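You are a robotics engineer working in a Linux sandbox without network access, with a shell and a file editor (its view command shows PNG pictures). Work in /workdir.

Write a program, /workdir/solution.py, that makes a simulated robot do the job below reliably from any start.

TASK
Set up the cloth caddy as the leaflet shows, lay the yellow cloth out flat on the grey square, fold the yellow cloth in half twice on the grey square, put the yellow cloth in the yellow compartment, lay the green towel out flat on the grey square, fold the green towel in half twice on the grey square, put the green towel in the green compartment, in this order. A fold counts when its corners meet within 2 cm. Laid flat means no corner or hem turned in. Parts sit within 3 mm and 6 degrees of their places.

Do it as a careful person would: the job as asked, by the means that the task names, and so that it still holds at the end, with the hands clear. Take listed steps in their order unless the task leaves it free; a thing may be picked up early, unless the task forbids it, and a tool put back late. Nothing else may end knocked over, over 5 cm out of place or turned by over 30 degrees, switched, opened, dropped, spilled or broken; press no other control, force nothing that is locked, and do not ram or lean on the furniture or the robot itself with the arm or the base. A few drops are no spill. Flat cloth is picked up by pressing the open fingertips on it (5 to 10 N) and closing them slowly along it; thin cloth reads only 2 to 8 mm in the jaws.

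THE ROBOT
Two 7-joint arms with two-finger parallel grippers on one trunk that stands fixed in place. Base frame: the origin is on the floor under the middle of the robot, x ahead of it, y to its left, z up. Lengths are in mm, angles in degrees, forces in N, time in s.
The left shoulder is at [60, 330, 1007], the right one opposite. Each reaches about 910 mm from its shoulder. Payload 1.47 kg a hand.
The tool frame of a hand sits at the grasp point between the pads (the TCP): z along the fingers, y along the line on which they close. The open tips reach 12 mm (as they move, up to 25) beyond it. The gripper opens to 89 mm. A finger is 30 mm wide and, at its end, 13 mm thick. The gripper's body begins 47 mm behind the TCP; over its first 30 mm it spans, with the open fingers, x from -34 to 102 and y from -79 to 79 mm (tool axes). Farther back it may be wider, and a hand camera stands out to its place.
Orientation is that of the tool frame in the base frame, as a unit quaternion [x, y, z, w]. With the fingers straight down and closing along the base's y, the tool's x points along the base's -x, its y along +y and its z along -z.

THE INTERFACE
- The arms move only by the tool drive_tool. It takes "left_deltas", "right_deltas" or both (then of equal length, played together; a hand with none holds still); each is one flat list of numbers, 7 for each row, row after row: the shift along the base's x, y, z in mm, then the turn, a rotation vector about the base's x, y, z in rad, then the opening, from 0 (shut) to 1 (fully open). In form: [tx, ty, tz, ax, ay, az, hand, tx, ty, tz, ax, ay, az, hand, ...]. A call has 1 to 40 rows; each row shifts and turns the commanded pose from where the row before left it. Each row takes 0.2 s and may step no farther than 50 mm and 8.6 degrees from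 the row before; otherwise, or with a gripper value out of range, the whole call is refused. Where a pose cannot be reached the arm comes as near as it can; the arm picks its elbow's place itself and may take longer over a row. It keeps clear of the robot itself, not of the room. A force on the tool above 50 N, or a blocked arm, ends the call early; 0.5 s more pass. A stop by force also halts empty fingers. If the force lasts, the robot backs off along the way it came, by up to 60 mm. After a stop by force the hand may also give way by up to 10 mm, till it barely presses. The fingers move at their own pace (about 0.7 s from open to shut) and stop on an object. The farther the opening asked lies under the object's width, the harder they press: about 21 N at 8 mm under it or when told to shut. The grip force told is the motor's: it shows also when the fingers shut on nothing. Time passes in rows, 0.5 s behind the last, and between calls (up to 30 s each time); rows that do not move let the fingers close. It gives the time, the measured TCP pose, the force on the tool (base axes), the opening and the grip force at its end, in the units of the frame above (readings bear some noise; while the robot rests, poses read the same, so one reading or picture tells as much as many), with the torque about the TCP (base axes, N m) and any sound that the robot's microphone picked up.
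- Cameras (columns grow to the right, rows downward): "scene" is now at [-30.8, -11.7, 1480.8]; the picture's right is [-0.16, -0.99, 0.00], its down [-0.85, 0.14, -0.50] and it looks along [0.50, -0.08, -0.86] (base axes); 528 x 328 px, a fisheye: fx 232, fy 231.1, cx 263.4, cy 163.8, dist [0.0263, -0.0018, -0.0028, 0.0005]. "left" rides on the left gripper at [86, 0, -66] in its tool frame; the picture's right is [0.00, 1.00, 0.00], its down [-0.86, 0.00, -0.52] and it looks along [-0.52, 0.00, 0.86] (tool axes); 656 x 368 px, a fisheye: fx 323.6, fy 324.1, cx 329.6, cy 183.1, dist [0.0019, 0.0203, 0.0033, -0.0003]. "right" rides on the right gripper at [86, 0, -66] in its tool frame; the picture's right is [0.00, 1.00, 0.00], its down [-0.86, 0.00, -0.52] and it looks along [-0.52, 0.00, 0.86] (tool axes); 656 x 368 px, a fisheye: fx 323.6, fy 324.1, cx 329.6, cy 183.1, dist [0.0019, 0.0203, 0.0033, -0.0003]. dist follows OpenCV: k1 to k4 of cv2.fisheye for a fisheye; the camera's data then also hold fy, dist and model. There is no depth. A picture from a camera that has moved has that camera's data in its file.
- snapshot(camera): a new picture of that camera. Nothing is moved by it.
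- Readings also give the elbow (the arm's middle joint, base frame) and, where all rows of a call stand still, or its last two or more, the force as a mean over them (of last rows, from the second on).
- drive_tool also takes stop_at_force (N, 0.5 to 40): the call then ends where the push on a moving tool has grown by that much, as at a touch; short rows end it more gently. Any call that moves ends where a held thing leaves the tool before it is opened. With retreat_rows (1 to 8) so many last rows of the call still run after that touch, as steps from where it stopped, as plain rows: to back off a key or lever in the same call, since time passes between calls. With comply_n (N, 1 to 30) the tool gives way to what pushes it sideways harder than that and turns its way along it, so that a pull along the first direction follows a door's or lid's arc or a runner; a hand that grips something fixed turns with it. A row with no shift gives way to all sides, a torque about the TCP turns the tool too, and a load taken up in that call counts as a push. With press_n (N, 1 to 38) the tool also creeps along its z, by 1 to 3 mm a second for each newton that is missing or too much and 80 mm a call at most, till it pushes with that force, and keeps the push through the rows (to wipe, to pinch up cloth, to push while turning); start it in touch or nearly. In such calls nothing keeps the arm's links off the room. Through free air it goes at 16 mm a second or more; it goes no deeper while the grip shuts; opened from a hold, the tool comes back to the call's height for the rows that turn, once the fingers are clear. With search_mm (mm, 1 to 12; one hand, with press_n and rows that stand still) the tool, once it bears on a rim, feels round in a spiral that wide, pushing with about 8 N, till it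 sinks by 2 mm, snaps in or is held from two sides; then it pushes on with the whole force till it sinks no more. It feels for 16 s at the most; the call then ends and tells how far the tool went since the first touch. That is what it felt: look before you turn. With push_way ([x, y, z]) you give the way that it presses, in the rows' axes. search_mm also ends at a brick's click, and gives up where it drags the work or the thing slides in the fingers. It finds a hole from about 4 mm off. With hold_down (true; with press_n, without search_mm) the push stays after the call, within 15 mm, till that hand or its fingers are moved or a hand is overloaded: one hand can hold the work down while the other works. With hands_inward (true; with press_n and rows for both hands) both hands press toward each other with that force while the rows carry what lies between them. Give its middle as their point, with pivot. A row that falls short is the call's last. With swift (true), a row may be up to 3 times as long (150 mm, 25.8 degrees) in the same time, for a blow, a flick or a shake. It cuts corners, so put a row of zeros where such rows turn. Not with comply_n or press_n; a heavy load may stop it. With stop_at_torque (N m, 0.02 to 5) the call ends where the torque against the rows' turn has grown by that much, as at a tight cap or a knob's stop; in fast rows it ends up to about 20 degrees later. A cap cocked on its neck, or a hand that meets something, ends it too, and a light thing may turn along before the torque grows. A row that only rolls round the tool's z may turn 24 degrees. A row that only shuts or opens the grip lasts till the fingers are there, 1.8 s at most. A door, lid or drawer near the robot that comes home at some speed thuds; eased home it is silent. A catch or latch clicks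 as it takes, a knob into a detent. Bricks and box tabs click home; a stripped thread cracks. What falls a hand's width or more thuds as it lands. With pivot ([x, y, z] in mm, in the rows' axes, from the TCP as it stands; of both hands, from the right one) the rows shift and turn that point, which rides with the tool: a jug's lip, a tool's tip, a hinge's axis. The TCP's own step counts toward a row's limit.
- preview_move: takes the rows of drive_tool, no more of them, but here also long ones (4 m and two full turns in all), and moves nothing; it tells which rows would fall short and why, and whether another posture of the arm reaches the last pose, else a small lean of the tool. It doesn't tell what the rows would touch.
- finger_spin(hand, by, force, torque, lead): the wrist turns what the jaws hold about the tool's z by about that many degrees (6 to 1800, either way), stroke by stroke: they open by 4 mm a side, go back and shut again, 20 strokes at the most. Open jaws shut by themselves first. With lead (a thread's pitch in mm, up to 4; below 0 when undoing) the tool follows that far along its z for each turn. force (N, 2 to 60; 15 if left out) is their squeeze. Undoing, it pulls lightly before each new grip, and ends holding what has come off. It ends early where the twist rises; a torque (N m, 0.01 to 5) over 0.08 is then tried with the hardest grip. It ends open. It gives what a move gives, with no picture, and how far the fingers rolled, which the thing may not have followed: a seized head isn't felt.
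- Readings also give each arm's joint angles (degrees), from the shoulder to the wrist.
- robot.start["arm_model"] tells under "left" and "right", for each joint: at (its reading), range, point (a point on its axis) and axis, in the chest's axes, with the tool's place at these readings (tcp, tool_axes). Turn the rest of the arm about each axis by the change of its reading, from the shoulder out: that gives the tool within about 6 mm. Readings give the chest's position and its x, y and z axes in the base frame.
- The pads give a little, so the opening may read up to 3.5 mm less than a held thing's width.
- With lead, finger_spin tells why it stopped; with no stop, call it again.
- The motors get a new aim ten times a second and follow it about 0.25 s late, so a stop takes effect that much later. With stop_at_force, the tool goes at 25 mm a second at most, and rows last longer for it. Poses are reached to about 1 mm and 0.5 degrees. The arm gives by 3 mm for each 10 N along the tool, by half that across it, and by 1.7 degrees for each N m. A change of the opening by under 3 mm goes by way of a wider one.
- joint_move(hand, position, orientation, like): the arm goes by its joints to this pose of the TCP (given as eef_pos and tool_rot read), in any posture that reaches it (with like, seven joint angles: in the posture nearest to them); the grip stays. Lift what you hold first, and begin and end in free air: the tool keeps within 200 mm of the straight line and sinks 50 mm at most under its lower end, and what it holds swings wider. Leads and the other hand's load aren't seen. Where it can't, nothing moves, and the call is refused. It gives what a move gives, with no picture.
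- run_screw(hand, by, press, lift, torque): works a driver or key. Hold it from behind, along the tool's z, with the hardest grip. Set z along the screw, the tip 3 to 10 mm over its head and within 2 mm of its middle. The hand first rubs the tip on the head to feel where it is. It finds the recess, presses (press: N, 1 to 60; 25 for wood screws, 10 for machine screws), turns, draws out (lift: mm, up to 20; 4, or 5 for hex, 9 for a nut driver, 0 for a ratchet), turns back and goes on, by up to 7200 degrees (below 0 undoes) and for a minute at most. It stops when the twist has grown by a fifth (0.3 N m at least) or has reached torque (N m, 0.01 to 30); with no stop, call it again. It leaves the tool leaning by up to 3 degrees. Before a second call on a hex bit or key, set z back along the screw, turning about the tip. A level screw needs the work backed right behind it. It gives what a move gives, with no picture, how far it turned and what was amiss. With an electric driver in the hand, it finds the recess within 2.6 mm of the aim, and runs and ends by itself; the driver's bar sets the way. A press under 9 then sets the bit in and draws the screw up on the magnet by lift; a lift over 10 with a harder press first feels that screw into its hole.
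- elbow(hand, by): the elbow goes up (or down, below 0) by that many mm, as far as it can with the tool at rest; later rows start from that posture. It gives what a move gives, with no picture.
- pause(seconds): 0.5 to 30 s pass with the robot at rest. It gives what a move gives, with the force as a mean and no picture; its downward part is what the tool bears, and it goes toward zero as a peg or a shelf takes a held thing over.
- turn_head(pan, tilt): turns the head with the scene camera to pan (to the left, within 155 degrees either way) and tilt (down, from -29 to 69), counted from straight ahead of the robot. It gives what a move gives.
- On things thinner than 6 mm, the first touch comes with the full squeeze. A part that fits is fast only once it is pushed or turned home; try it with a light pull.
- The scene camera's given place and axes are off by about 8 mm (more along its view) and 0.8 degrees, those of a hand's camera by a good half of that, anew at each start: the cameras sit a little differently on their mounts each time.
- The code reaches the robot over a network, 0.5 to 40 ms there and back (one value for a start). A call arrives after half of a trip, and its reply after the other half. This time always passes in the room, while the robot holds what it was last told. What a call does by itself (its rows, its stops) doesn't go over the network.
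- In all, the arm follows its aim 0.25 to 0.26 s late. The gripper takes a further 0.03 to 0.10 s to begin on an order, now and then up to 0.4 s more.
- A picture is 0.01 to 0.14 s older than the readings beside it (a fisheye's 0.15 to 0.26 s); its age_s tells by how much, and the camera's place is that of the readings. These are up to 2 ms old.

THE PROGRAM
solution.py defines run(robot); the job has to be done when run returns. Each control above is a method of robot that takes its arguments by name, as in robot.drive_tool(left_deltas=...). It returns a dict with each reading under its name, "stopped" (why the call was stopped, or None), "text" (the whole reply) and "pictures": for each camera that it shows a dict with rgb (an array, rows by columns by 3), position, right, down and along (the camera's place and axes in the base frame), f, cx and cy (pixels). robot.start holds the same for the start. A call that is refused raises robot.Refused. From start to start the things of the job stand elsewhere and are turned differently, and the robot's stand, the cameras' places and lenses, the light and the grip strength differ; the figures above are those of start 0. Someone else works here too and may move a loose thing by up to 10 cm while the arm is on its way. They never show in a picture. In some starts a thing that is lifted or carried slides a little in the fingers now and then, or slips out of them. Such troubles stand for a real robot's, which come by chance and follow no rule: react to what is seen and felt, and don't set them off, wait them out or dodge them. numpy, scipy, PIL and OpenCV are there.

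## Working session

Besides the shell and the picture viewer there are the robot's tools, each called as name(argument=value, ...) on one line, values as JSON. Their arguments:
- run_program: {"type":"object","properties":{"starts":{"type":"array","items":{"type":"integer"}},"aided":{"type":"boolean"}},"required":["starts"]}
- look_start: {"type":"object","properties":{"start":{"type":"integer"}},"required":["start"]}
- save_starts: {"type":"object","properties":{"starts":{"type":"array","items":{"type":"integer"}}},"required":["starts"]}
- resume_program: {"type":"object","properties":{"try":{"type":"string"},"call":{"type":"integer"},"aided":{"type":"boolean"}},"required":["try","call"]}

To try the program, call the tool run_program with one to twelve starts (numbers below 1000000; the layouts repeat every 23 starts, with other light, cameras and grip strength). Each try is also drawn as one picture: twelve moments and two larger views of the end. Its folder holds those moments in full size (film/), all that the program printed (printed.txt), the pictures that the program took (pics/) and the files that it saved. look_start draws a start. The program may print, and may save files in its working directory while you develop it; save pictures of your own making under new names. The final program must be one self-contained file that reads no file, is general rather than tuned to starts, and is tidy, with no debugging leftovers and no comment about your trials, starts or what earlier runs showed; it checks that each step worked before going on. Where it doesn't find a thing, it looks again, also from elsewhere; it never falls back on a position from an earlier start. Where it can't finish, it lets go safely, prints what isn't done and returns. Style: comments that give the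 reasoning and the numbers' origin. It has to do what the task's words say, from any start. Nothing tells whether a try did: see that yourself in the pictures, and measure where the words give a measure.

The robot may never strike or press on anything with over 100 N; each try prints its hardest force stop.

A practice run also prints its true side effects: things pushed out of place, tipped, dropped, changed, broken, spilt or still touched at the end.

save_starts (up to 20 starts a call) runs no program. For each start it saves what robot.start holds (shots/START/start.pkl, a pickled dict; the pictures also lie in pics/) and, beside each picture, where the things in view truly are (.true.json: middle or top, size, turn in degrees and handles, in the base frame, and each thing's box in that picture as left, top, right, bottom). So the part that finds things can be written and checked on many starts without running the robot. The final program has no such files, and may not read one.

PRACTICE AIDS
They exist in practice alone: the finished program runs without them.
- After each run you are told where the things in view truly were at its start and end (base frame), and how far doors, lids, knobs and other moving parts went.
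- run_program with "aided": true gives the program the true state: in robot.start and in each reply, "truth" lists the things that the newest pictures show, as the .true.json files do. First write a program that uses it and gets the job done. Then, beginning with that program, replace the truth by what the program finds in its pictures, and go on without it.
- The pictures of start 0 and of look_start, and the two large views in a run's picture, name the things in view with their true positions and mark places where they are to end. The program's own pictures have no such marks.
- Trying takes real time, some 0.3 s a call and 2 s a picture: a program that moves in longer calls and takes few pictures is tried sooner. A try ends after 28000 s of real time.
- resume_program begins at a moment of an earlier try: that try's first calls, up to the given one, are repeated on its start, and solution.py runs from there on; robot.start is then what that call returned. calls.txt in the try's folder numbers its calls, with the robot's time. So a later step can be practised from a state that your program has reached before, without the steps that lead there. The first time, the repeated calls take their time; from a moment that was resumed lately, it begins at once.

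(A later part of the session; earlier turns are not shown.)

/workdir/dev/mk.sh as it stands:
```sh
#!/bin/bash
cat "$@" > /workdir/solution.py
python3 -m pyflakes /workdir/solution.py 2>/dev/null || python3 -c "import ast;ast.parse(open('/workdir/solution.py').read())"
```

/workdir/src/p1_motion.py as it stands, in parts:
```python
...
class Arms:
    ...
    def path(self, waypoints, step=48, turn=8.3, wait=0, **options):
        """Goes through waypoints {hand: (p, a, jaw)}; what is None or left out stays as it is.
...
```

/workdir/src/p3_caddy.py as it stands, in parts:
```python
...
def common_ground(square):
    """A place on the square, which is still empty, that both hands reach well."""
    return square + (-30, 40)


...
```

```bash
cd /workdir; for k in 100 103 104 106 139 143; do ls runs/034_start$k/snap_* | wc -l; done; python3 dev/c3.py 034_start100:20,21,22 034_start103:16,17,18 034_start104:20,21 034_start106:19 2>&1 | cut -c1-220
```

```text
31
25
30
27
22
29
034_start100 20 [] [611.0, -538.0, 759.0]
034_start100 21 [] [611.0, -538.0, 759.0]
034_start100 22 [['face', 0.4, [611.4, -542.4, 11.8, 20.4, 3.8, 5.9], 5]] [611.0, -538.0, 759.0]
034_start103 16 [['divider', 0.7, [692.4, -579.3], 177.1, 4.9, 13.7]] [693.0, -579.0, 770.0]
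034_start103 17 [] [616.0, -164.0, 765.0]
034_start103 18 [] [616.0, -164.0, 765.0]
034_start104 20 [['face', 0.5, [697.9, -622.8, 2.9, 22.3, 1.1, -10.3], 2]] [697.0, -624.0, 742.0]
034_start104 21 [['face', 0.5, [708.1, -649.8, 3.1, 22.9, -0.6, 3.1], 7]] [708.0, -650.0, 742.0]
034_start106 19 [['face', 0.4, [530.7, -14.9, 3.9, 0.6, 0.2, 7.7], 7]] [532.0, -15.0, 742.0]
```

```bash
cd /workdir; python3 dev/c3.py 034_start100:24,25,26 034_start103:21,22,23 034_start104:23,24 034_start106:20 034_start139:20,21,22 2>&1 | cut -c1-220
```

```text
034_start100 24 [['face', 0.3, [531.0, -16.6, 1.0, 180.0, -0.1, -13.4], 8]] [531.0, -15.0, 742.0]
034_start100 25 [] [531.0, -15.0, 742.0]
034_start100 26 [] None
034_start103 21 [] [616.0, -164.0, 765.0]
034_start103 22 [] [616.0, -164.0, 765.0]
034_start103 23 [['divider', 0.9, [616.2, -164.7], 174.9, 5.1, 63.2]] [616.0, -164.0, 765.0]
034_start104 23 [['face', 0.3, [537.0, -65.6, 3.6, 180.2, -2.0, 9.3], 9]] [536.0, -66.0, 742.0]
034_start104 24 [] [536.0, -66.0, 742.0]
034_start106 20 [['face', 0.4, [529.4, -16.5, 1.0, 0.8, -1.1, 13.2], 7]] [531.0, -16.0, 742.0]
034_start139 20 [] [586.0, -103.0, 765.0]
034_start139 21 [] [586.0, -103.0, 765.0]
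034_start139 22 [] [586.0, -103.0, 765.0]
```

View /workdir/dev/sn.png

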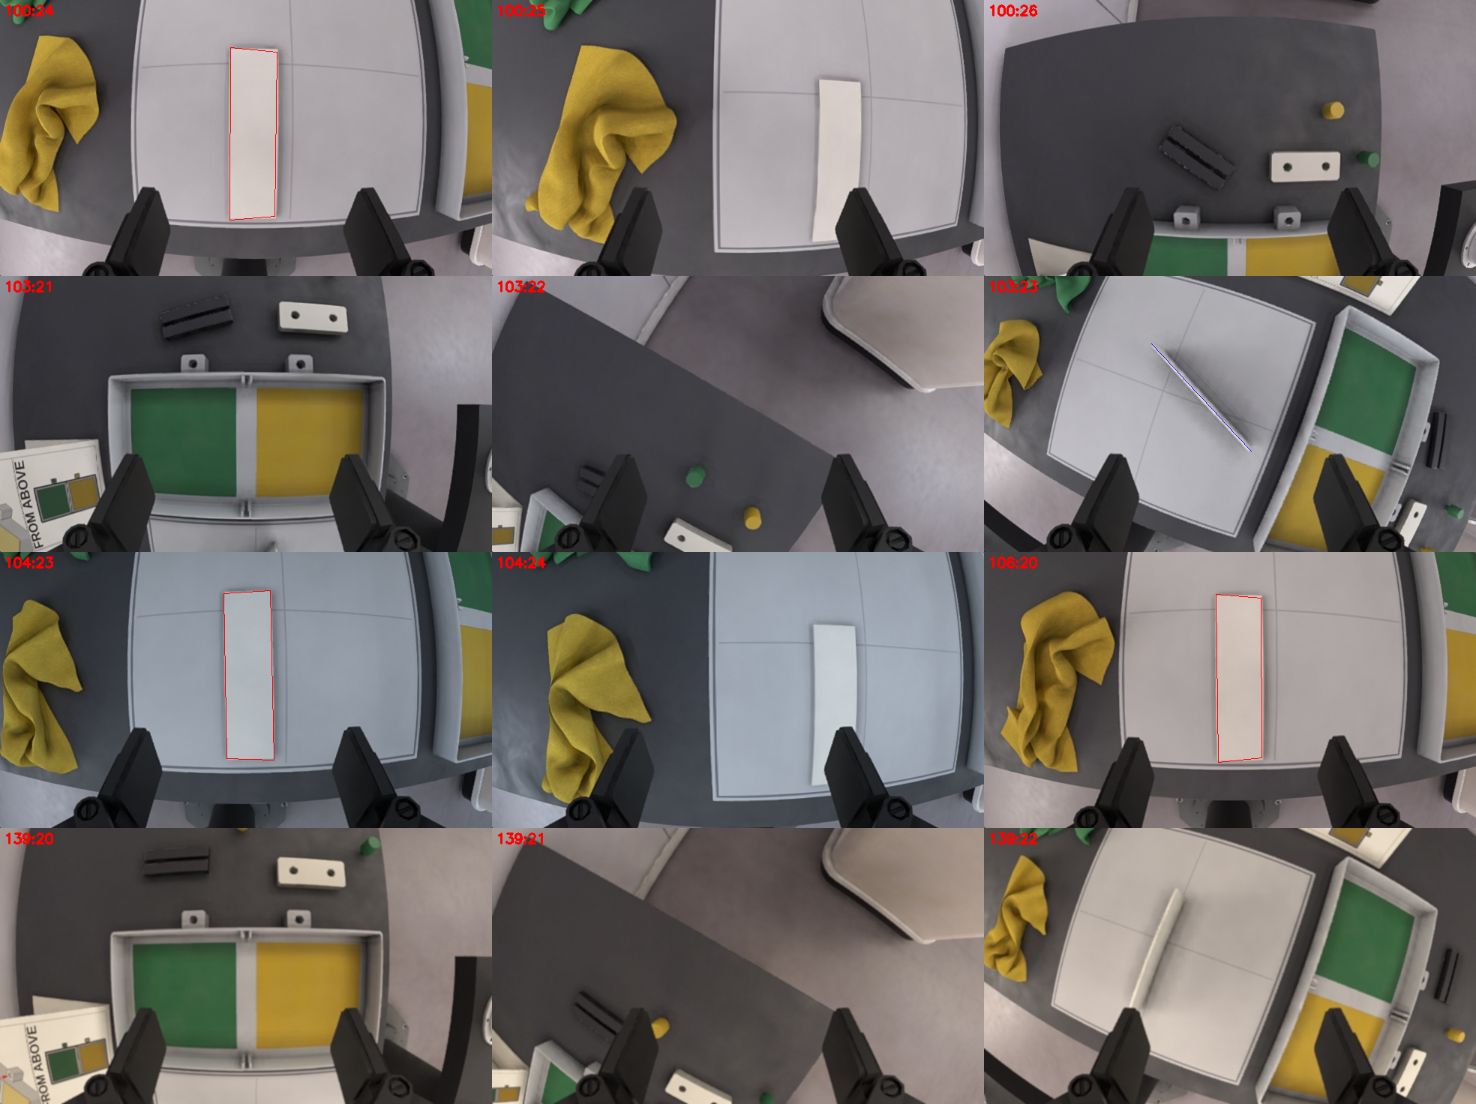

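```bash
cd /workdir; python3 dev/c3.py 034_start103:24 034_start143:17,18,19,20,21 2>&1 | cut -c1-220; awk '/DROPPED/{p=1} p{print}' runs/034_start143/log.txt | grep -v -e ^caddy -e feel| cut -c1-150 | head -24;  cat dev/mock.py | head -60; cat dev/t30.py
```

```text
034_start103 24 [['divider', 0.9, [615.8, -163.6], 172.6, 3.5, 63.2]] [616.0, -164.0, 765.0]
034_start143 17 [] [597.0, -302.0, 776.0]
034_start143 18 [] [597.0, -302.0, 776.0]
034_start143 19 [] [597.0, -302.0, 776.0]
034_start143 20 [['face', 0.3, [594.4, -306.0, 14.8, 89.0, 17.7, -4.4], 5]] [597.0, -302.0, 776.0]
034_start143 21 [['face', 0.4, [597.3, -305.3, 28.4, 89.1, 14.3, -5.0], 3]] [597.0, -302.0, 776.0]
DROPPED look 92.0
face 0.32 [594.4, -306.0, 14.8, 89.0, 17.7, -4.4] 5
face 0.43 [597.3, -305.3, 28.4, 89.1, 14.3, -5.0] 3
  pinch divider right [597.3, -305.3, 28.4] [269.1, 0.0, 0.0] depth 15.81 49.6 [597.1, -304.4, 37.3] [-0.4, 0.3, 0.7]
  laid divider [530.4, 84.4, 26.3] 49.6
divider 0.7 [561.6, 186.9] 176.0 3.5 180.0
FAILED the divider was not found
END 164.1
import sys,glob,pickle,os,copy,numpy as np
sys.path.insert(0,'/workdir'); os.makedirs('/tmp/mock',exist_ok=True); os.chdir('/tmp/mock')
from solution import *
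def snap(run,n): return pickle.load(open(glob.glob(f'/workdir/runs/{run}/snap_{n:03d}_*')[0],'rb'))
class Mock:
    class Refused(Exception): pass
    def __init__(s,sn,verbose=False): s.sn=sn; s.start=s.state=dict(sn['last']); s.v=verbose
    def snapshot(s,camera): return dict(s.state,pictures={camera:s.sn['pic']})
    def turn_head(s,**k): return s.state
    def pause(s,**k): return s.state
    def joint_move(s,**k): return s.state
    def drive_tool(s,**k):
        st=s.state=dict(s.state,stopped=None)
        for h in BOTH:
            if h+'_deltas' not in k: continue
            rows=np.reshape(k[h+'_deltas'],(-1,7)); m=3 if k.get('swift') else 1
            assert len(rows)<=40 and norm(rows[:,:3]).max()<=50*m and np.degrees(norm(rows[:,3:6]).max())<=8.6*m and 0<=rows[:,6].min() and rows[:,6].max()<=1,rows
            p=np.array(st[h+'_eef_pos'],float); r=Rot.from_quat(st[h+'_tool_rot'])
            for row in rows: p=p+row[:3]; r=Rot.from_rotvec(row[3:6])*r
            if 'stop_at_force' in k or 'press_n' in k: p[2]=max(p[2],s.sn['level']+24)
            st[h+'_eef_pos']=p.tolist(); st[h+'_tool_rot']=r.as_quat().tolist(); st[h+'_opening']=max(rows[-1,6]*89,4); st[h+'_ft_force']=[0,0,k.get('press_n',0)]
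            st['time']+=0.2*len(rows)+0.5
            if s.v: print(h,len(rows),(p-[0,0,s.sn['level']]).round(0),'tips',(p-[0,0,s.sn['level']]+TIP*r.apply(UP)).round(0),attitude_of(r,200).round(0),round(rows[-1,6]*89),{a:b for a,b in k.items() if 'deltas' not in a},'wrist',round(radius(h,p-WRIST*r.apply(UP))))
        return st
def setup(run,n,colour,layers,sq,verbose=True):
    sn=snap(run,n); arms=Arms(Mock(sn,verbose)); arms.level=sn['level']; arms.mount={h:sn['mount'] for h in (L,R,'scene')}
    for h in BOTH: arms.sync(h)
    c=Cloth(arms,colour,vec(*sq),Caddy(vec(620,sq[1]-295),0)); v=View(sn['pic'],sn['level'],sn['mount']); z=c.thick*(layers-.5); g=Grid(v.eye[:2]+(25,0),270)
    return c,Shape(v,g,ndi.binary_fill_holes(c.patches(v,g,z)[0]),z)
import sys; sys.path.insert(0,'/workdir/dev')
from mock import *
sn=snap('033_start143',18); arms=Arms(Mock(sn,True)); arms.level=sn['level']; arms.mount={h:sn['mount'] for h in (L,R,'scene')}
for h in BOTH: arms.sync(h)
cad=Caddy(vec(619.5,-251),0); sq=vec(604,44)
d=spot_face(View(sn['pic'],sn['level'],sn['mount']))
op=arms.opening
arms.opening=lambda h: 49 if arms.jaw[h]==0 else op(h)
d=lay_divider_on_square(arms,d,cad,sq); print(d)
raise_divider(arms,d,sq); print('stand')
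stand_divider_in_caddy(arms,cad)
arms.opening=lambda h: 21 if arms.jaw[h]==0 else op(h)
print('peg'); print(lay_peg_on_square(arms,vec(510,-100,0),UP,sq)); print(tip_peg(arms,vec(600,40,0),UP,sq))
arms.opening=op
print('drag'); lay_divider_on_square(arms,Divider(vec(620,-190,8),vec(1,0,0),True),cad,sq)
```

```bash
cd /workdir; for r in 030 031 032 033; do ks=$(ls -d runs/${r}_start* | sed 's/.*start//' | tr '\n' ' '); echo "RUN $r"; for k in $ks; do echo -n "$k: "; grep -h -e '^END' -e FAILED -e 'STEP.* 4 True' runs/${r}_start$k/log.txt | tr '\n' ' '; echo; done; done
```

```text
RUN 030
100: STEP yellow 4 True 412.7 STEP green 4 True 761.8 END 763.6 
101: STEP yellow 4 True 585.3 STEP green 4 True 747.5 END 750.2 
102: STEP yellow 4 True 408.7 FAILED the green cloth could not be laid flat END 1040.5 
103: STEP yellow 4 True 1037.4 FAILED the green cloth could not be laid flat END 1045.8 
104: STEP yellow 4 True 375.7 FAILED the green cloth could not be laid flat END 1038.2 
105: STEP yellow 4 True 457.3 FAILED the green cloth could not be laid flat END 1037.1 
106: STEP yellow 4 True 450.6 STEP green 4 True 613.1 END 614.9 
107: STEP yellow 4 True 427.6 STEP green 4 True 582.9 END 585.1 
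108: FAILED the yellow cloth could not be laid flat END 1054.6 
109: STEP yellow 4 True 692.2 STEP green 4 True 851.9 END 853.9 
110: FAILED the yellow cloth could not be laid flat END 1030.0 
111: STEP yellow 4 True 1014.4 FAILED the green cloth could not be laid flat END 1025.2 
RUN 031
112: FAILED the green cloth could not be laid flat END 914.8 
113: END 804.8 
114: FAILED the green cloth could not be laid flat END 900.3 
115: FAILED the green cloth was not found on the table END 744.9 
116: FAILED the green cloth could not be laid flat END 917.6 
117: END 935.3 
118: FAILED the yellow cloth could not be laid flat END 903.4 
119: END 831.8 
120: END 849.1 
121: FAILED the green cloth was not found on the table END 610.8 
122: FAILED the yellow cloth could not be laid flat END 907.6 
123: END 784.1 
RUN 032
124: END 391.9 
125: FAILED the green cloth could not be laid flat END 385.8 
126: END 373.3 
127: END 372.5 
128: END 389.3 
129: END 384.2 
130: END 380.2 
131: END 376.2 
132: END 381.6 
133: END 382.5 
134: END 383.7 
135: END 378.4 
RUN 033
136: 
137: 
138: 
139: FAILED the divider was not found standing in its rest END 287.1 
140: 
141: 
142: STEP yellow 4 True 376.7 
143: FAILED the divider was not found standing in its rest END 133.3 
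144: FAILED the yellow peg was not found END 217.0 
145: 
146: 
147: STEP yellow 4 True 389.3 STEP green 4 True 558.8 END 560.6 
```

```bash
cd /workdir; sed -i 's/raise_divider(arms,d,sq)/raise_divider(arms,d,cad,sq)/' dev/t30.py; python3 dev/t30.py | sed -n 1,50p | cut -c1-170
```

```text
left 22 [430. 400. 260.] tips [430. 400. 236.] [190.  -0.   0.] 89 {} wrist 377
right 22 [ 641. -307.  134.] tips [ 641. -307.  110.] [97.  0. -0.] 64 {} wrist 581
right 4 [ 641. -307.   79.] tips [ 641. -307.   54.] [97.  0. -0.] 64 {} wrist 581
right 1 [ 641. -307.   43.] tips [ 641. -307.   18.] [97.  0. -0.] 64 {'stop_at_force': 3} wrist 581
right 5 [ 641. -307.   43.] tips [ 641. -307.   18.] [97.  0. -0.] 0 {} wrist 581
right 2 [ 641. -307.   57.] tips [ 641. -307.   33.] [97.  0. -0.] 0 {} wrist 581
right 5 [ 641. -307.  147.] tips [ 641. -307.  123.] [97.  0. -0.] 0 {} wrist 581
right 17 [579.  84.  59.] tips [574.  84.  35.] [180. -12.   0.] 0 {} wrist 712
right 1 [579.  84.  24.] tips [574.  84.   0.] [180. -12.   0.] 0 {'stop_at_force': 3} wrist 712
right 1 [579.  84.  24.] tips [574.  84.   0.] [180. -12.   0.] 70 {} wrist 712
right 2 [579.  84. 114.] tips [574.  84.  90.] [180. -12.   0.] 70 {} wrist 712
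Divider(middle=array([574.,  84.,   4.]), along=array([1., 0., 0.]), fallen=True)
left 12 [574.  84. 134.] tips [574.  84. 110.] [180.   0.   0.] 64 {} wrist 570
right 12 [ 430. -400.  265.] tips [ 430. -400.  241.] [170.   0.   0.] 70 {} wrist 377
left 4 [574.  84.  77.] tips [574.  84.  53.] [180.   0.   0.] 64 {} wrist 570
left 2 [574.  84.  24.] tips [574.  84.  -0.] [180.   0.   0.] 64 {'stop_at_force': 3} wrist 570
left 5 [574.  84.  24.] tips [574.  84.  -0.] [180.   0.   0.] 0 {} wrist 570
left 2 [574.  84.  38.] tips [574.  84.  14.] [180.   0.   0.] 0 {} wrist 570
left 5 [574.  84. 128.] tips [574.  84. 104.] [180.   0.   0.] 0 {} wrist 570
left 8 [574. 100. 126.] tips [574.  82. 108.] [180.   0. -45.] 0 {} wrist 515
right 9 [502. -22. 221.] tips [514.  -7. 206.] [168.  32.  41.] 30 {} wrist 328
right 4 [502.  38. 161.] tips [514.  53. 146.] [168.  32.  41.] 30 {} wrist 356
right 2 [502.  38. 156.] tips [514.  53. 141.] [168.  32.  41.] 30 {} wrist 356
right 1 [502.  70. 124.] tips [514.  85. 109.] [168.  32.  41.] 30 {'stop_at_force': 5} wrist 373
right 1 [502.  70. 124.] tips [514.  85. 109.] [168.  32.  41.] 0 {} wrist 373
left 1 [574. 100. 126.] tips [574.  82. 108.] [180.   0. -45.] 70 {} wrist 515
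left 9 [430. 400. 260.] tips [430. 400. 236.] [190.  -0.   0.] 70 {} wrist 377
right 9 [ 548. -251.   90.] tips [ 560. -251.   69.] [180.  29.   0.] 0 {} wrist 356
right 1 [ 548. -251.   42.] tips [ 560. -251.   21.] [180.  29.   0.] 0 {'stop_at_force': 3} wrist 356
right 10 [ 548. -251.   42.] tips [ 560. -251.   21.] [180.  29.   0.] 0 {'press_n': 12, 'push_way': [0, 0, -1]} wrist 356
right 1 [ 548. -251.   42.] tips [ 560. -251.   21.] [180.  29.   0.] 30 {} wrist 356
right 3 [ 548. -251.  123.] tips [ 560. -251.  102.] [180.  29.   0.] 30 {} wrist 356
stand
right 4 [ 608. -251.   90.] tips [ 620. -251.   69.] [180.  29.  -0.] 30 {} wrist 415
right 1 [ 608. -251.   42.] tips [ 620. -251.   21.] [180.  29.  -0.] 30 {'stop_at_force': 3} wrist 415
right 10 [ 608. -251.   42.] tips [ 620. -251.   21.] [180.  29.  -0.] 30 {'press_n': 12, 'push_way': [0, 0, -1]} wrist 415
right 1 [ 608. -251.   42.] tips [ 620. -251.   21.] [180.  29.  -0.] 30 {} wrist 415
right 3 [ 608. -251.  123.] tips [ 620. -251.  102.] [180.  29.  -0.] 30 {} wrist 415
peg
right 4 [ 510. -100.  114.] tips [ 510. -100.   90.] [180.   0.  -0.] 38 {} wrist 505
right 4 [ 510. -100.   58.] tips [ 510. -100.   34.] [180.   0.  -0.] 38 {} wrist 505
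right 1 [ 510. -100.   26.] tips [ 510. -100.    2.] [180.   0.  -0.] 38 {'stop_at_force': 4} wrist 505
right 1 [ 510. -100.   26.] tips [ 510. -100.    2.] [180.   0.  -0.] 0 {} wrist 505
right 4 [ 510. -100.  111.] tips [ 510. -100.   87.] [180.   0.  -0.] 0 {} wrist 505
right 5 [604.  44.  96.] tips [604.  44.  72.] [215.   0.   0.] 0 {} wrist 660
right 4 [604.  44.  38.] tips [604.  44.  14.] [215.   0.   0.] 0 {} wrist 660
right 14 [604.  44.  24.] tips [604.  44.   0.] [215.   0.   0.] 0 {'stop_at_force': 2.5} wrist 660
right 1 [604.  44.  24.] tips [604.  44.   0.] [215.   0.   0.] 40 {} wrist 660
right 3 [604.  44.  94.] tips [604.  44.  70.] [215.   0.   0.] 40 {} wrist 660
(array([589.99128729,  34.36901001,  11.        ]), array([0.82404192, 0.56652882, 0.        ]))
```

```bash
cd /workdir/src; sed -i 's/return square + (-30, 40)/return square + (-45, 35)/' p3_caddy.py; ../dev/mk.sh p1_motion.py p2_vision.py p3_caddy.py p4_cloth.py p5_fold.py; cd /tmp; python3 -c "
import sys; sys.path.insert(0,'/workdir'); import solution; print('ok')"
```

```text
ok
```

run_program(starts=[148,149,150,151,152,153,154,155,156,157,158,159])

```text
start 148: the program ran to its end; ended at 882 s after 502 calls; force stops 0; side effects: none; picture: runs/035_start148/film.png
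truly, at the start (base frame, mm): divider middle [727.0, -517.0, 770.0], turned 10.0 degrees; yellow marker peg middle [438.0, -609.0, 761.0], turned 63.0 degrees; green marker peg middle [572.0, -627.0, 761.0], turned 49.0 degrees; yellow cloth middle [558.0, 264.0, 755.0]; grey square top [605.0, -55.0, 740.0], turned -90.0 degrees; yellow compartment top [526.0, -350.0, 744.0], turned -90.0 degrees; green towel middle [789.0, 248.0, 757.0]; green compartment top [714.0, -350.0, 744.0], turned -90.0 degrees; marker holder middle [525.0, -530.0, 749.0], turned -90.0 degrees
truly, at the end (base frame, mm): divider middle [620.0, -350.0, 769.0], turned 90.0 degrees; yellow marker peg middle [550.0, -457.0, 777.0], turned -170.0 degrees; green marker peg middle [689.0, -458.0, 777.0], turned 170.0 degrees; yellow cloth middle [524.0, -342.0, 749.0]; grey square top [605.0, -55.0, 740.0], turned -90.0 degrees; yellow compartment top [526.0, -350.0, 744.0], turned -90.0 degrees; green towel middle [719.0, -345.0, 757.0]; green compartment top [714.0, -350.0, 744.0], turned -90.0 degrees; marker holder middle [525.0, -530.0, 749.0], turned -90.0 degrees; cloth caddy middle [620.0, -363.0, 762.0], turned -90.0 degrees; slotted rest middle [726.0, -515.0, 748.0], turned 10.0 degrees
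The caddy is set up, and both cloths lie folded in their compartments.

start 149: the program ran to its end; ended at 709 s after 407 calls; force stops 0; side effects: none; picture: runs/035_start149/film.png
truly, at the start (base frame, mm): divider middle [692.0, -579.0, 770.0], turned 14.0 degrees; yellow marker peg middle [484.0, -670.0, 761.0], turned -122.0 degrees; green marker peg middle [580.0, -684.0, 761.0], turned -147.0 degrees; yellow cloth middle [537.0, 225.0, 757.0]; grey square top [605.0, -105.0, 740.0], turned -90.0 degrees; yellow compartment top [526.0, -400.0, 744.0], turned -90.0 degrees; green towel middle [754.0, 216.0, 758.0]; green compartment top [714.0, -400.0, 744.0], turned -90.0 degrees; marker holder middle [525.0, -580.0, 749.0], turned -90.0 degrees
truly, at the end (base frame, mm): divider middle [620.0, -401.0, 769.0], turned 90.0 degrees; yellow marker peg middle [550.0, -508.0, 777.0], turned 7.0 degrees; green marker peg middle [690.0, -507.0, 777.0], turned -23.0 degrees; yellow cloth middle [525.0, -392.0, 749.0]; grey square top [605.0, -105.0, 740.0], turned -90.0 degrees; yellow compartment top [526.0, -400.0, 744.0], turned -90.0 degrees; green towel middle [712.0, -405.0, 758.0]; green compartment top [714.0, -400.0, 744.0], turned -90.0 degrees; cloth caddy middle [620.0, -413.0, 762.0], turned -90.0 degrees; marker holder middle [525.0, -580.0, 749.0], turned -90.0 degrees; slotted rest middle [692.0, -580.0, 748.0], turned 14.0 degrees
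The caddy is set up, and both cloths lie folded in their compartments.

start 150: the program ran to its end; ended at 648 s after 366 calls; force stops 0; side effects: none; picture: runs/035_start150/film.png
truly, at the start (base frame, mm): divider middle [689.0, -578.0, 770.0], turned 22.0 degrees; yellow marker peg middle [672.0, -680.0, 761.0], turned -18.0 degrees; green marker peg middle [442.0, -687.0, 761.0], turned -9.0 degrees; yellow cloth middle [517.0, 226.0, 758.0]; grey square top [605.0, -105.0, 740.0], turned -90.0 degrees; yellow compartment top [526.0, -400.0, 744.0], turned -90.0 degrees; green towel middle [783.0, 243.0, 757.0]; green compartment top [714.0, -400.0, 744.0], turned -90.0 degrees; marker holder middle [525.0, -580.0, 749.0], turned -90.0 degrees
truly, at the end (base frame, mm): divider middle [621.0, -401.0, 769.0], turned 90.0 degrees; yellow marker peg middle [551.0, -508.0, 777.0], turned 102.0 degrees; green marker peg middle [691.0, -508.0, 777.0], turned 124.0 degrees; yellow cloth middle [520.0, -397.0, 752.0]; grey square top [605.0, -105.0, 740.0], turned -90.0 degrees; yellow compartment top [527.0, -401.0, 744.0], turned -90.0 degrees; green towel middle [714.0, -400.0, 758.0]; green compartment top [715.0, -400.0, 744.0], turned -90.0 degrees; cloth caddy middle [621.0, -414.0, 762.0], turned -90.0 degrees; marker holder middle [525.0, -580.0, 749.0], turned -90.0 degrees; slotted rest middle [689.0, -581.0, 748.0], turned 23.0 degrees
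The caddy is set up, and both cloths lie folded in their compartments.

start 151: the program ran to its end; ended at 677 s after 391 calls; force stops 0; side effects: none; picture: runs/035_start151/film.png
truly, at the start (base frame, mm): divider middle [713.0, -573.0, 770.0], turned -13.0 degrees; yellow marker peg middle [518.0, -596.0, 761.0], turned -78.0 degrees; green marker peg middle [495.0, -646.0, 761.0], turned -156.0 degrees; yellow cloth middle [514.0, 198.0, 756.0]; grey square top [605.0, -55.0, 740.0], turned -90.0 degrees; yellow compartment top [526.0, -350.0, 744.0], turned -90.0 degrees; green towel middle [725.0, 200.0, 759.0]; green compartment top [714.0, -350.0, 744.0], turned -90.0 degrees; cloth caddy middle [620.0, -363.0, 762.0], turned -90.0 degrees
truly, at the end (base frame, mm): divider middle [620.0, -352.0, 769.0], turned 90.0 degrees; yellow marker peg middle [549.0, -458.0, 777.0], turned 43.0 degrees; green marker peg middle [690.0, -459.0, 777.0], turned -33.0 degrees; yellow cloth middle [526.0, -357.0, 750.0]; grey square top [605.0, -55.0, 740.0], turned -90.0 degrees; yellow compartment top [526.0, -351.0, 744.0], turned -90.0 degrees; green towel middle [714.0, -352.0, 758.0]; green compartment top [714.0, -352.0, 744.0], turned -90.0 degrees; marker holder middle [525.0, -530.0, 749.0], turned -90.0 degrees; cloth caddy middle [620.0, -365.0, 762.0], turned -90.0 degrees; slotted rest middle [713.0, -573.0, 748.0], turned -13.0 degrees
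The caddy is set up, and both cloths lie folded in their compartments.

start 152: the program ran to its end; ended at 744 s after 407 calls; force stops 0; side effects: none; picture: runs/035_start152/film.png
truly, at the start (base frame, mm): divider middle [706.0, -513.0, 770.0], turned 1.0 degrees; yellow marker peg middle [438.0, -621.0, 761.0], turned 113.0 degrees; green marker peg middle [658.0, -603.0, 761.0], turned 148.0 degrees; yellow cloth middle [521.0, 224.0, 755.0]; grey square top [605.0, -55.0, 740.0], turned -90.0 degrees; yellow compartment top [526.0, -350.0, 744.0], turned -90.0 degrees; green towel middle [791.0, 263.0, 761.0]; green compartment top [714.0, -350.0, 744.0], turned -90.0 degrees; marker holder middle [525.0, -530.0, 749.0], turned -90.0 degrees
truly, at the end (base frame, mm): divider middle [620.0, -351.0, 769.0], turned 90.0 degrees; yellow marker peg middle [550.0, -457.0, 777.0], turned -121.0 degrees; green marker peg middle [690.0, -457.0, 777.0], turned -98.0 degrees; yellow cloth middle [526.0, -342.0, 750.0]; grey square top [605.0, -55.0, 740.0], turned -90.0 degrees; yellow compartment top [526.0, -350.0, 744.0], turned -90.0 degrees; green towel middle [714.0, -350.0, 759.0]; green compartment top [714.0, -350.0, 744.0], turned -90.0 degrees; marker holder middle [525.0, -530.0, 749.0], turned -90.0 degrees; cloth caddy middle [620.0, -363.0, 762.0], turned -90.0 degrees; slotted rest middle [706.0, -516.0, 748.0], turned 0.0 degrees
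The caddy is set up, and both cloths lie folded in their compartments.

start 153: the program ran to its end; ended at 540 s after 331 calls; force stops 0; side effects: none; picture: runs/035_start153/film.png
truly, at the start (base frame, mm): divider middle [680.0, -446.0, 770.0], turned -6.0 degrees; yellow marker peg middle [539.0, -537.0, 761.0], turned -168.0 degrees; green marker peg middle [458.0, -406.0, 751.0], turned 28.0 degrees; yellow cloth middle [540.0, 296.0, 756.0]; grey square top [605.0, 45.0, 740.0], turned -90.0 degrees; yellow compartment top [526.0, -250.0, 744.0], turned -90.0 degrees; green towel middle [791.0, 350.0, 759.0]; green compartment top [714.0, -250.0, 744.0], turned -90.0 degrees; cloth caddy middle [620.0, -263.0, 762.0], turned -90.0 degrees; marker holder middle [480.0, -465.0, 749.0], turned -69.0 degrees
truly, at the end (base frame, mm): divider middle [620.0, -254.0, 769.0], turned 90.0 degrees; yellow marker peg middle [550.0, -360.0, 777.0], turned -55.0 degrees; green marker peg middle [504.0, -48.0, 751.0], turned 122.0 degrees; yellow cloth middle [540.0, 296.0, 756.0]; grey square top [605.0, 45.0, 740.0], turned -90.0 degrees; yellow compartment top [526.0, -254.0, 744.0], turned -90.0 degrees; green towel middle [791.0, 350.0, 759.0]; green compartment top [714.0, -253.0, 744.0], turned -90.0 degrees; marker holder middle [480.0, -465.0, 749.0], turned -69.0 degrees; cloth caddy middle [620.0, -266.0, 762.0], turned -90.0 degrees; slotted rest middle [680.0, -447.0, 748.0], turned -6.0 degrees
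Stopped: the green peg is not in its socket. Not done: the green peg, the yellow cloth, the green towel.

start 154: the program ran to its end; ended at 533 s after 323 calls; force stops 0; side effects: none; picture: runs/035_start154/film.png
truly, at the start (base frame, mm): divider middle [684.0, -427.0, 770.0], turned -26.0 degrees; yellow marker peg middle [521.0, -526.0, 761.0], turned -6.0 degrees; green marker peg middle [577.0, -564.0, 761.0], turned -50.0 degrees; yellow cloth middle [541.0, 349.0, 756.0]; grey square top [605.0, 45.0, 740.0], turned -90.0 degrees; yellow compartment top [526.0, -250.0, 744.0], turned -90.0 degrees; green towel middle [797.0, 365.0, 758.0]; green compartment top [714.0, -250.0, 744.0], turned -90.0 degrees; cloth caddy middle [620.0, -263.0, 762.0], turned -90.0 degrees; marker holder middle [525.0, -430.0, 749.0], turned -90.0 degrees; slotted rest middle [684.0, -427.0, 748.0], turned -26.0 degrees
truly, at the end (base frame, mm): divider middle [619.0, -253.0, 769.0], turned 90.0 degrees; yellow marker peg middle [549.0, -359.0, 777.0], turned 106.0 degrees; green marker peg middle [493.0, -56.0, 761.0], turned -27.0 degrees; yellow cloth middle [541.0, 349.0, 756.0]; grey square top [605.0, 45.0, 740.0], turned -90.0 degrees; yellow compartment top [526.0, -252.0, 744.0], turned -90.0 degrees; green towel middle [797.0, 365.0, 758.0]; green compartment top [714.0, -252.0, 744.0], turned -90.0 degrees; marker holder middle [525.0, -430.0, 749.0], turned -90.0 degrees; cloth caddy middle [620.0, -265.0, 762.0], turned -90.0 degrees; slotted rest middle [682.0, -430.0, 748.0], turned -26.0 degrees
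Stopped: the green peg is not in its socket. Not done: the green peg, the yellow cloth, the green towel.

start 155: the program ran to its end; ended at 678 s after 369 calls; force stops 0; side effects: none; picture: runs/035_start155/film.png
truly, at the start (base frame, mm): divider middle [775.0, -439.0, 770.0], turned -23.0 degrees; yellow marker peg middle [654.0, -471.0, 761.0], turned -24.0 degrees; green marker peg middle [445.0, -446.0, 761.0], turned -18.0 degrees; yellow cloth middle [562.0, 306.0, 754.0]; grey square top [605.0, 45.0, 740.0], turned -90.0 degrees; yellow compartment top [526.0, -250.0, 744.0], turned -90.0 degrees; green towel middle [796.0, 359.0, 758.0]; green compartment top [714.0, -250.0, 744.0], turned -90.0 degrees; marker holder middle [525.0, -430.0, 749.0], turned -90.0 degrees
truly, at the end (base frame, mm): divider middle [620.0, -252.0, 769.0], turned 90.0 degrees; yellow marker peg middle [550.0, -358.0, 777.0], turned 78.0 degrees; green marker peg middle [690.0, -358.0, 777.0], turned 88.0 degrees; yellow cloth middle [525.0, -245.0, 749.0]; grey square top [605.0, 45.0, 740.0], turned -90.0 degrees; yellow compartment top [526.0, -251.0, 744.0], turned -90.0 degrees; green towel middle [709.0, -254.0, 757.0]; green compartment top [714.0, -251.0, 744.0], turned -90.0 degrees; marker holder middle [525.0, -430.0, 749.0], turned -90.0 degrees; cloth caddy middle [620.0, -264.0, 762.0], turned -90.0 degrees; slotted rest middle [775.0, -439.0, 748.0], turned -23.0 degrees
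The caddy is set up, and both cloths lie folded in their compartments.

start 156: the program ran to its end; ended at 858 s after 499 calls; force stops 0; side effects: none; picture: runs/035_start156/film.png
truly, at the start (base frame, mm): divider middle [711.0, -520.0, 770.0], turned 4.0 degrees; yellow marker peg middle [442.0, -525.0, 761.0], turned -62.0 degrees; green marker peg middle [527.0, -610.0, 761.0], turned 71.0 degrees; yellow cloth middle [567.0, 201.0, 758.0]; grey square top [605.0, -55.0, 740.0], turned -90.0 degrees; yellow compartment top [526.0, -350.0, 744.0], turned -90.0 degrees; green towel middle [792.0, 246.0, 758.0]; green compartment top [714.0, -350.0, 744.0], turned -90.0 degrees; marker holder middle [525.0, -530.0, 749.0], turned -90.0 degrees
truly, at the end (base frame, mm): divider middle [619.0, -353.0, 769.0], turned 90.0 degrees; yellow marker peg middle [549.0, -459.0, 777.0], turned 55.0 degrees; green marker peg middle [689.0, -459.0, 777.0], turned 171.0 degrees; yellow cloth middle [528.0, -347.0, 750.0]; grey square top [605.0, -55.0, 740.0], turned -90.0 degrees; yellow compartment top [526.0, -352.0, 744.0], turned -90.0 degrees; green towel middle [717.0, -353.0, 759.0]; green compartment top [714.0, -352.0, 744.0], turned -90.0 degrees; marker holder middle [525.0, -530.0, 749.0], turned -90.0 degrees; cloth caddy middle [620.0, -365.0, 762.0], turned -90.0 degrees; slotted rest middle [711.0, -519.0, 748.0], turned 4.0 degrees
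The caddy is set up, and both cloths lie folded in their compartments.

start 157: the program ran to its end; ended at 779 s after 433 calls; force stops 0; side effects: none; picture: runs/035_start157/film.png
truly, at the start (base frame, mm): divider middle [726.0, -510.0, 770.0], turned 3.0 degrees; yellow marker peg middle [505.0, -600.0, 761.0], turned -5.0 degrees; green marker peg middle [681.0, -609.0, 761.0], turned 147.0 degrees; yellow cloth middle [536.0, 160.0, 759.0]; grey square top [605.0, -55.0, 740.0], turned -90.0 degrees; yellow compartment top [526.0, -350.0, 744.0], turned -90.0 degrees; green towel middle [789.0, 286.0, 759.0]; green compartment top [714.0, -350.0, 744.0], turned -90.0 degrees; marker holder middle [525.0, -530.0, 749.0], turned -90.0 degrees
truly, at the end (base frame, mm): divider middle [616.0, -356.0, 769.0], turned 89.0 degrees; yellow marker peg middle [545.0, -461.0, 777.0], turned 117.0 degrees; green marker peg middle [685.0, -462.0, 777.0], turned -100.0 degrees; yellow cloth middle [531.0, -359.0, 751.0]; grey square top [605.0, -55.0, 740.0], turned -90.0 degrees; yellow compartment top [522.0, -354.0, 744.0], turned -91.0 degrees; green towel middle [710.0, -355.0, 758.0]; green compartment top [710.0, -356.0, 744.0], turned -91.0 degrees; marker holder middle [525.0, -530.0, 749.0], turned -90.0 degrees; cloth caddy middle [616.0, -368.0, 762.0], turned -91.0 degrees; slotted rest middle [726.0, -510.0, 748.0], turned 3.0 degrees
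The caddy is set up, and both cloths lie folded in their compartments.

start 158: the program ran to its end; ended at 533 s after 326 calls; force stops 0; side effects: none; picture: runs/035_start158/film.png
truly, at the start (base frame, mm): divider middle [697.0, -438.0, 770.0], turned -24.0 degrees; yellow marker peg middle [745.0, -510.0, 761.0], turned 4.0 degrees; green marker peg middle [527.0, -477.0, 761.0], turned -56.0 degrees; yellow cloth middle [530.0, 332.0, 757.0]; grey square top [605.0, 45.0, 740.0], turned -90.0 degrees; yellow compartment top [526.0, -250.0, 744.0], turned -90.0 degrees; green towel middle [803.0, 393.0, 759.0]; green compartment top [714.0, -250.0, 744.0], turned -90.0 degrees; marker holder middle [525.0, -430.0, 749.0], turned -90.0 degrees
truly, at the end (base frame, mm): divider middle [620.0, -251.0, 769.0], turned 90.0 degrees; yellow marker peg middle [550.0, -358.0, 777.0], turned 108.0 degrees; green marker peg middle [496.0, -54.0, 761.0], turned 43.0 degrees; yellow cloth middle [530.0, 332.0, 757.0]; grey square top [605.0, 45.0, 740.0], turned -90.0 degrees; yellow compartment top [526.0, -251.0, 744.0], turned -90.0 degrees; green towel middle [803.0, 393.0, 759.0]; green compartment top [714.0, -251.0, 744.0], turned -90.0 degrees; marker holder middle [525.0, -430.0, 749.0], turned -90.0 degrees; cloth caddy middle [620.0, -264.0, 762.0], turned -90.0 degrees; slotted rest middle [697.0, -438.0, 748.0], turned -24.0 degrees
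Stopped: the green peg is not in its socket. Not done: the green peg, the yellow cloth, the green towel.

start 159: the program ran to its end; ended at 1220 s after 643 calls; force stops 0; side effects: none; picture: runs/035_start159/film.png
truly, at the start (base frame, mm): divider middle [746.0, -545.0, 770.0], turned -20.0 degrees; yellow marker peg middle [625.0, -582.0, 761.0], turned 40.0 degrees; green marker peg middle [554.0, -610.0, 761.0], turned 173.0 degrees; yellow cloth middle [532.0, 187.0, 759.0]; grey square top [605.0, -55.0, 740.0], turned -90.0 degrees; yellow compartment top [526.0, -350.0, 744.0], turned -90.0 degrees; green towel middle [789.0, 265.0, 759.0]; green compartment top [714.0, -350.0, 744.0], turned -90.0 degrees; marker holder middle [525.0, -530.0, 749.0], turned -90.0 degrees
truly, at the end (base frame, mm): divider middle [617.0, -358.0, 769.0], turned 90.0 degrees; yellow marker peg middle [547.0, -463.0, 777.0], turned 153.0 degrees; green marker peg middle [687.0, -464.0, 777.0], turned -67.0 degrees; yellow cloth middle [597.0, -35.0, 742.0]; grey square top [605.0, -55.0, 740.0], turned -90.0 degrees; yellow compartment top [523.0, -356.0, 744.0], turned -90.0 degrees; green towel middle [788.0, 265.0, 759.0]; green compartment top [711.0, -358.0, 744.0], turned -90.0 degrees; marker holder middle [525.0, -530.0, 749.0], turned -90.0 degrees; cloth caddy middle [617.0, -370.0, 762.0], turned -90.0 degrees; slotted rest middle [746.0, -544.0, 748.0], turned -19.0 degrees
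Stopped: the yellow cloth could not be folded and put away. Not done: the yellow cloth, the green towel.
```

```bash
cd /workdir; for k in 154 158; do echo "== $k"; awk '/PEG done yellow/{p=1} p{print}' runs/035_start$k/log.txt | cut -c1-190 | head -30; done; echo; echo == 155; awk '/PEG done yellow/{p=1} p{print}' runs/035_start155/log.txt | cut -c1-190 | head -12
```

```text
== 154
PEG done yellow 169.0
peg green 0.23 [574.1, -568.1, 0.0] [0.0, 0.0, 1.0] [0.42, 0.23, 1.25, 2.07, 1.22, 2.08]
peg green 0.29 [576.2, -565.2, 42.0] [-0.0, -0.0, -1.0] [0.29, 0.69, 1.52, 1.53, 1.55, 1.51]
  grip 0.2 [1.2, -0.6, 0.8] [-0.9, 2.6, -0.3]
peg green 0.41 [609.9, -590.4, 11.0] [0.8, -0.6, 0.0] [3.47, 3.9, 2.01, 0.41, 0.42, 0.42]
peg green 0.36 [608.9, -590.2, 11.0] [0.8, -0.6, 0.0] [3.32, 4.16, 2.24, 0.36, 0.36, 4.63]
  grip 21.6 [-0.5, 0.5, -0.8] [-0.6, 1.2, 1.9]
  set down [0.7, -1.8, 1.6] 21.6 [-0.9, 0.4, 0.6]
peg green 0.52 [592.0, 33.2, 11.0] [0.8, 0.6, 0.0] [3.21, 3.99, 0.52, 0.52, 2.33, 0.52]
  grip 21.7 [-0.6, 0.3, 0.1] [1.2, 0.5, -0.3]
  set down [-1.0, -0.2, -1.0] 21.7 [-0.3, -1.0, -0.3]
peg green 0.31 [492.9, -56.5, 0.0] [0.0, 0.0, 1.0] [0.62, 0.31, 1.57, 1.61, 1.54, 1.62]
  grip 21.4 [-1.0, 0.2, -0.1] [-1.2, -0.1, 0.4]
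  set down [0.0, 0.6, 1.8] 21.4 [0.0, -0.7, 0.3]
peg green 0.56 [519.7, -39.7, 11.0] [-0.8, -0.5, 0.0] [3.15, 3.92, 2.32, 0.56, 0.56, 0.56]
peg green 0.56 [519.6, -39.7, 11.0] [-0.8, -0.5, 0.0] [3.17, 3.97, 2.24, 0.56, 0.56, 0.56]
  grip 21.6 [-0.3, 0.5, 1.1] [0.1, 1.8, -1.0]
  set down [-0.5, 0.8, -0.9] 21.6 [0.5, -0.2, 2.4]
peg green 0.61 [602.1, 28.8, 11.0] [0.1, 1.0, 0.0] [3.24, 4.0, 0.61, 0.62, 2.38, 0.62]
  grip 21.7 [0.7, 0.1, -0.8] [0.9, 1.0, 2.2]
  set down [-1.0, 0.6, -1.1] 21.7 [-0.6, 0.8, 1.6]
peg green 0.33 [491.1, -57.1, 0.0] [0.0, 0.0, 1.0] [0.6, 0.33, 1.56, 1.54, 1.56, 1.64]
  grip 21.6 [0.1, -0.4, 0.1] [0.2, -0.7, 0.7]
  set down [-0.4, -0.4, 0.9] 21.6 [-0.5, -0.2, 0.0]
peg green 0.53 [519.3, -40.7, 11.0] [-0.9, -0.5, 0.0] [3.15, 3.91, 2.4, 0.53, 0.54, 0.53]
peg green 0.52 [519.3, -40.3, 11.0] [-0.8, -0.5, 0.0] [3.11, 3.89, 2.19, 0.52, 0.52, 0.52]
  grip 21.4 [-0.4, -0.2, 0.7] [0.3, -0.2, 0.5]
  set down [-0.1, -0.9, 0.3] 21.4 [0.6, -0.2, 1.0]
peg green 0.58 [601.9, 25.7, 11.0] [0.1, 1.0, 0.0] [3.21, 3.97, 0.58, 0.58, 2.39, 0.58]
  grip 21.4 [-0.4, 0.9, 1.2] [-0.5, -0.1, -1.8]
== 158
PEG done yellow 167.4
peg green 0.24 [522.9, -476.1, 0.0] [0.0, 0.0, 1.0] [0.45, 0.24, 1.21, 2.05, 1.21, 2.17]
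peg green 0.3 [527.0, -477.0, 42.0] [-0.0, -0.0, -1.0] [0.3, 0.69, 1.5, 1.51, 1.49, 1.51]
  grip 0.0 [0.0, -0.2, 0.3] [0.7, -0.3, -0.3]
peg green 0.61 [545.9, -527.8, 11.0] [0.3, -0.9, 0.0] [3.62, 4.04, 2.11, 0.61, 0.61, 4.55]
peg green 0.45 [545.7, -528.3, 11.0] [0.3, -0.9, 0.0] [3.44, 4.28, 2.54, 4.79, 0.45, 0.45]
  grip 21.6 [-1.1, -0.3, 0.8] [-2.2, 1.0, -0.9]
  set down [1.6, -0.7, -0.9] 21.6 [-0.9, -0.2, -0.8]
peg green 0.64 [593.3, 37.9, 11.0] [0.8, 0.6, 0.0] [3.1, 3.86, 0.64, 0.64, 2.37, 0.64]
  grip 22.0 [-0.6, 0.4, -0.1] [-0.9, -0.3, -1.5]
  set down [0.5, 0.0, 0.1] 22.0 [-0.6, 0.1, 0.6]
peg green 0.23 [497.4, -54.0, 0.0] [0.0, 0.0, 1.0] [0.7, 0.23, 1.57, 1.57, 1.57, 1.6]
  grip 22.1 [-1.1, -0.9, -0.6] [-0.4, 1.4, 1.6]
  set down [0.4, -0.4, -0.2] 22.1 [0.3, -0.3, 0.6]
peg green 0.54 [519.5, -37.9, 11.0] [-0.8, -0.5, 0.0] [3.08, 3.87, 2.27, 0.54, 0.54, 4.47]
peg green 0.57 [519.6, -38.0, 11.0] [-0.9, -0.5, 0.0] [3.04, 3.82, 2.14, 0.57, 0.57, 0.57]
  grip 21.5 [0.6, -0.9, 1.7] [0.9, 0.4, 0.3]
  set down [0.4, 1.8, 0.4] 21.5 [0.9, -0.7, -0.4]
peg green 0.62 [607.2, 31.6, 11.0] [0.1, 1.0, 0.0] [3.26, 4.04, 0.62, 2.46, 2.41, 0.62]
  grip 22.2 [0.2, -0.9, 0.3] [-0.7, 0.1, -0.2]
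  set down [1.6, -1.3, -0.8] 22.2 [0.3, 0.0, 0.7]
peg green 0.25 [497.7, -55.9, 0.0] [0.0, 0.0, 1.0] [0.67, 0.25, 1.61, 1.59, 1.61, 1.58]
  grip 22.0 [-0.7, -0.2, -0.4] [-2.2, 1.9, 0.3]
  set down [0.3, -0.9, 0.7] 22.0 [0.0, 1.1, 0.4]
peg green 0.55 [521.6, -38.8, 11.0] [-0.8, -0.5, 0.0] [3.13, 3.89, 2.3, 0.55, 0.55, 0.55]
peg green 0.54 [521.7, -39.0, 11.0] [-0.8, -0.5, 0.0] [3.1, 3.91, 2.23, 0.54, 0.54, 4.5]
  grip 22.1 [1.2, -0.2, -0.1] [-0.3, 0.4, -0.2]
  set down [1.6, -0.4, -0.3] 21.5 [-0.4, 0.2, 1.1]
peg green 0.63 [608.2, 28.4, 11.0] [0.1, 1.0, 0.0] [3.24, 3.99, 0.64, 0.64, 2.44, 0.63]
  grip 22.3 [0.8, 0.1, -0.1] [-0.6, -0.7, 0.7]

== 155
PEG done yellow 173.6
peg green 0.34 [437.0, -444.8, 0.0] [0.0, 0.0, 1.0] [0.51, 0.34, 0.72, 2.72, 0.73, 2.66]
peg green 0.33 [444.7, -446.3, 42.0] [-0.0, -0.0, -1.0] [0.33, 0.71, 1.41, 1.55, 1.42, 1.59]
  grip 22.0 [0.3, 0.6, 0.8] [-0.6, -1.0, 1.6]
  plumb [-0.5, -0.1, -2.2] [0.2, -0.1, 0.7]
   STOP 110 stopped in row 4 (right hand): it sank and bears again, or is held from two sides; the commanded pose is now the measured one
  searched [-0.9, -0.6, -14.4] [0.3, 0.2, 0.4] 22.0
caddy [619.939, -251.523, -0.007, 1.004] 0.1 137
peg green 0.35 [689.4, -359.1, 58.0] [-0.0, -0.0, -1.0] [0.79, 1.97, 0.35, 1.5, 1.56, 1.5, 1.58]
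   feel [689.9, -358.5, 58.0] 57.9 [-6.2, 0.6, 11.6]
PEG done green 220.3
VARIANT
```

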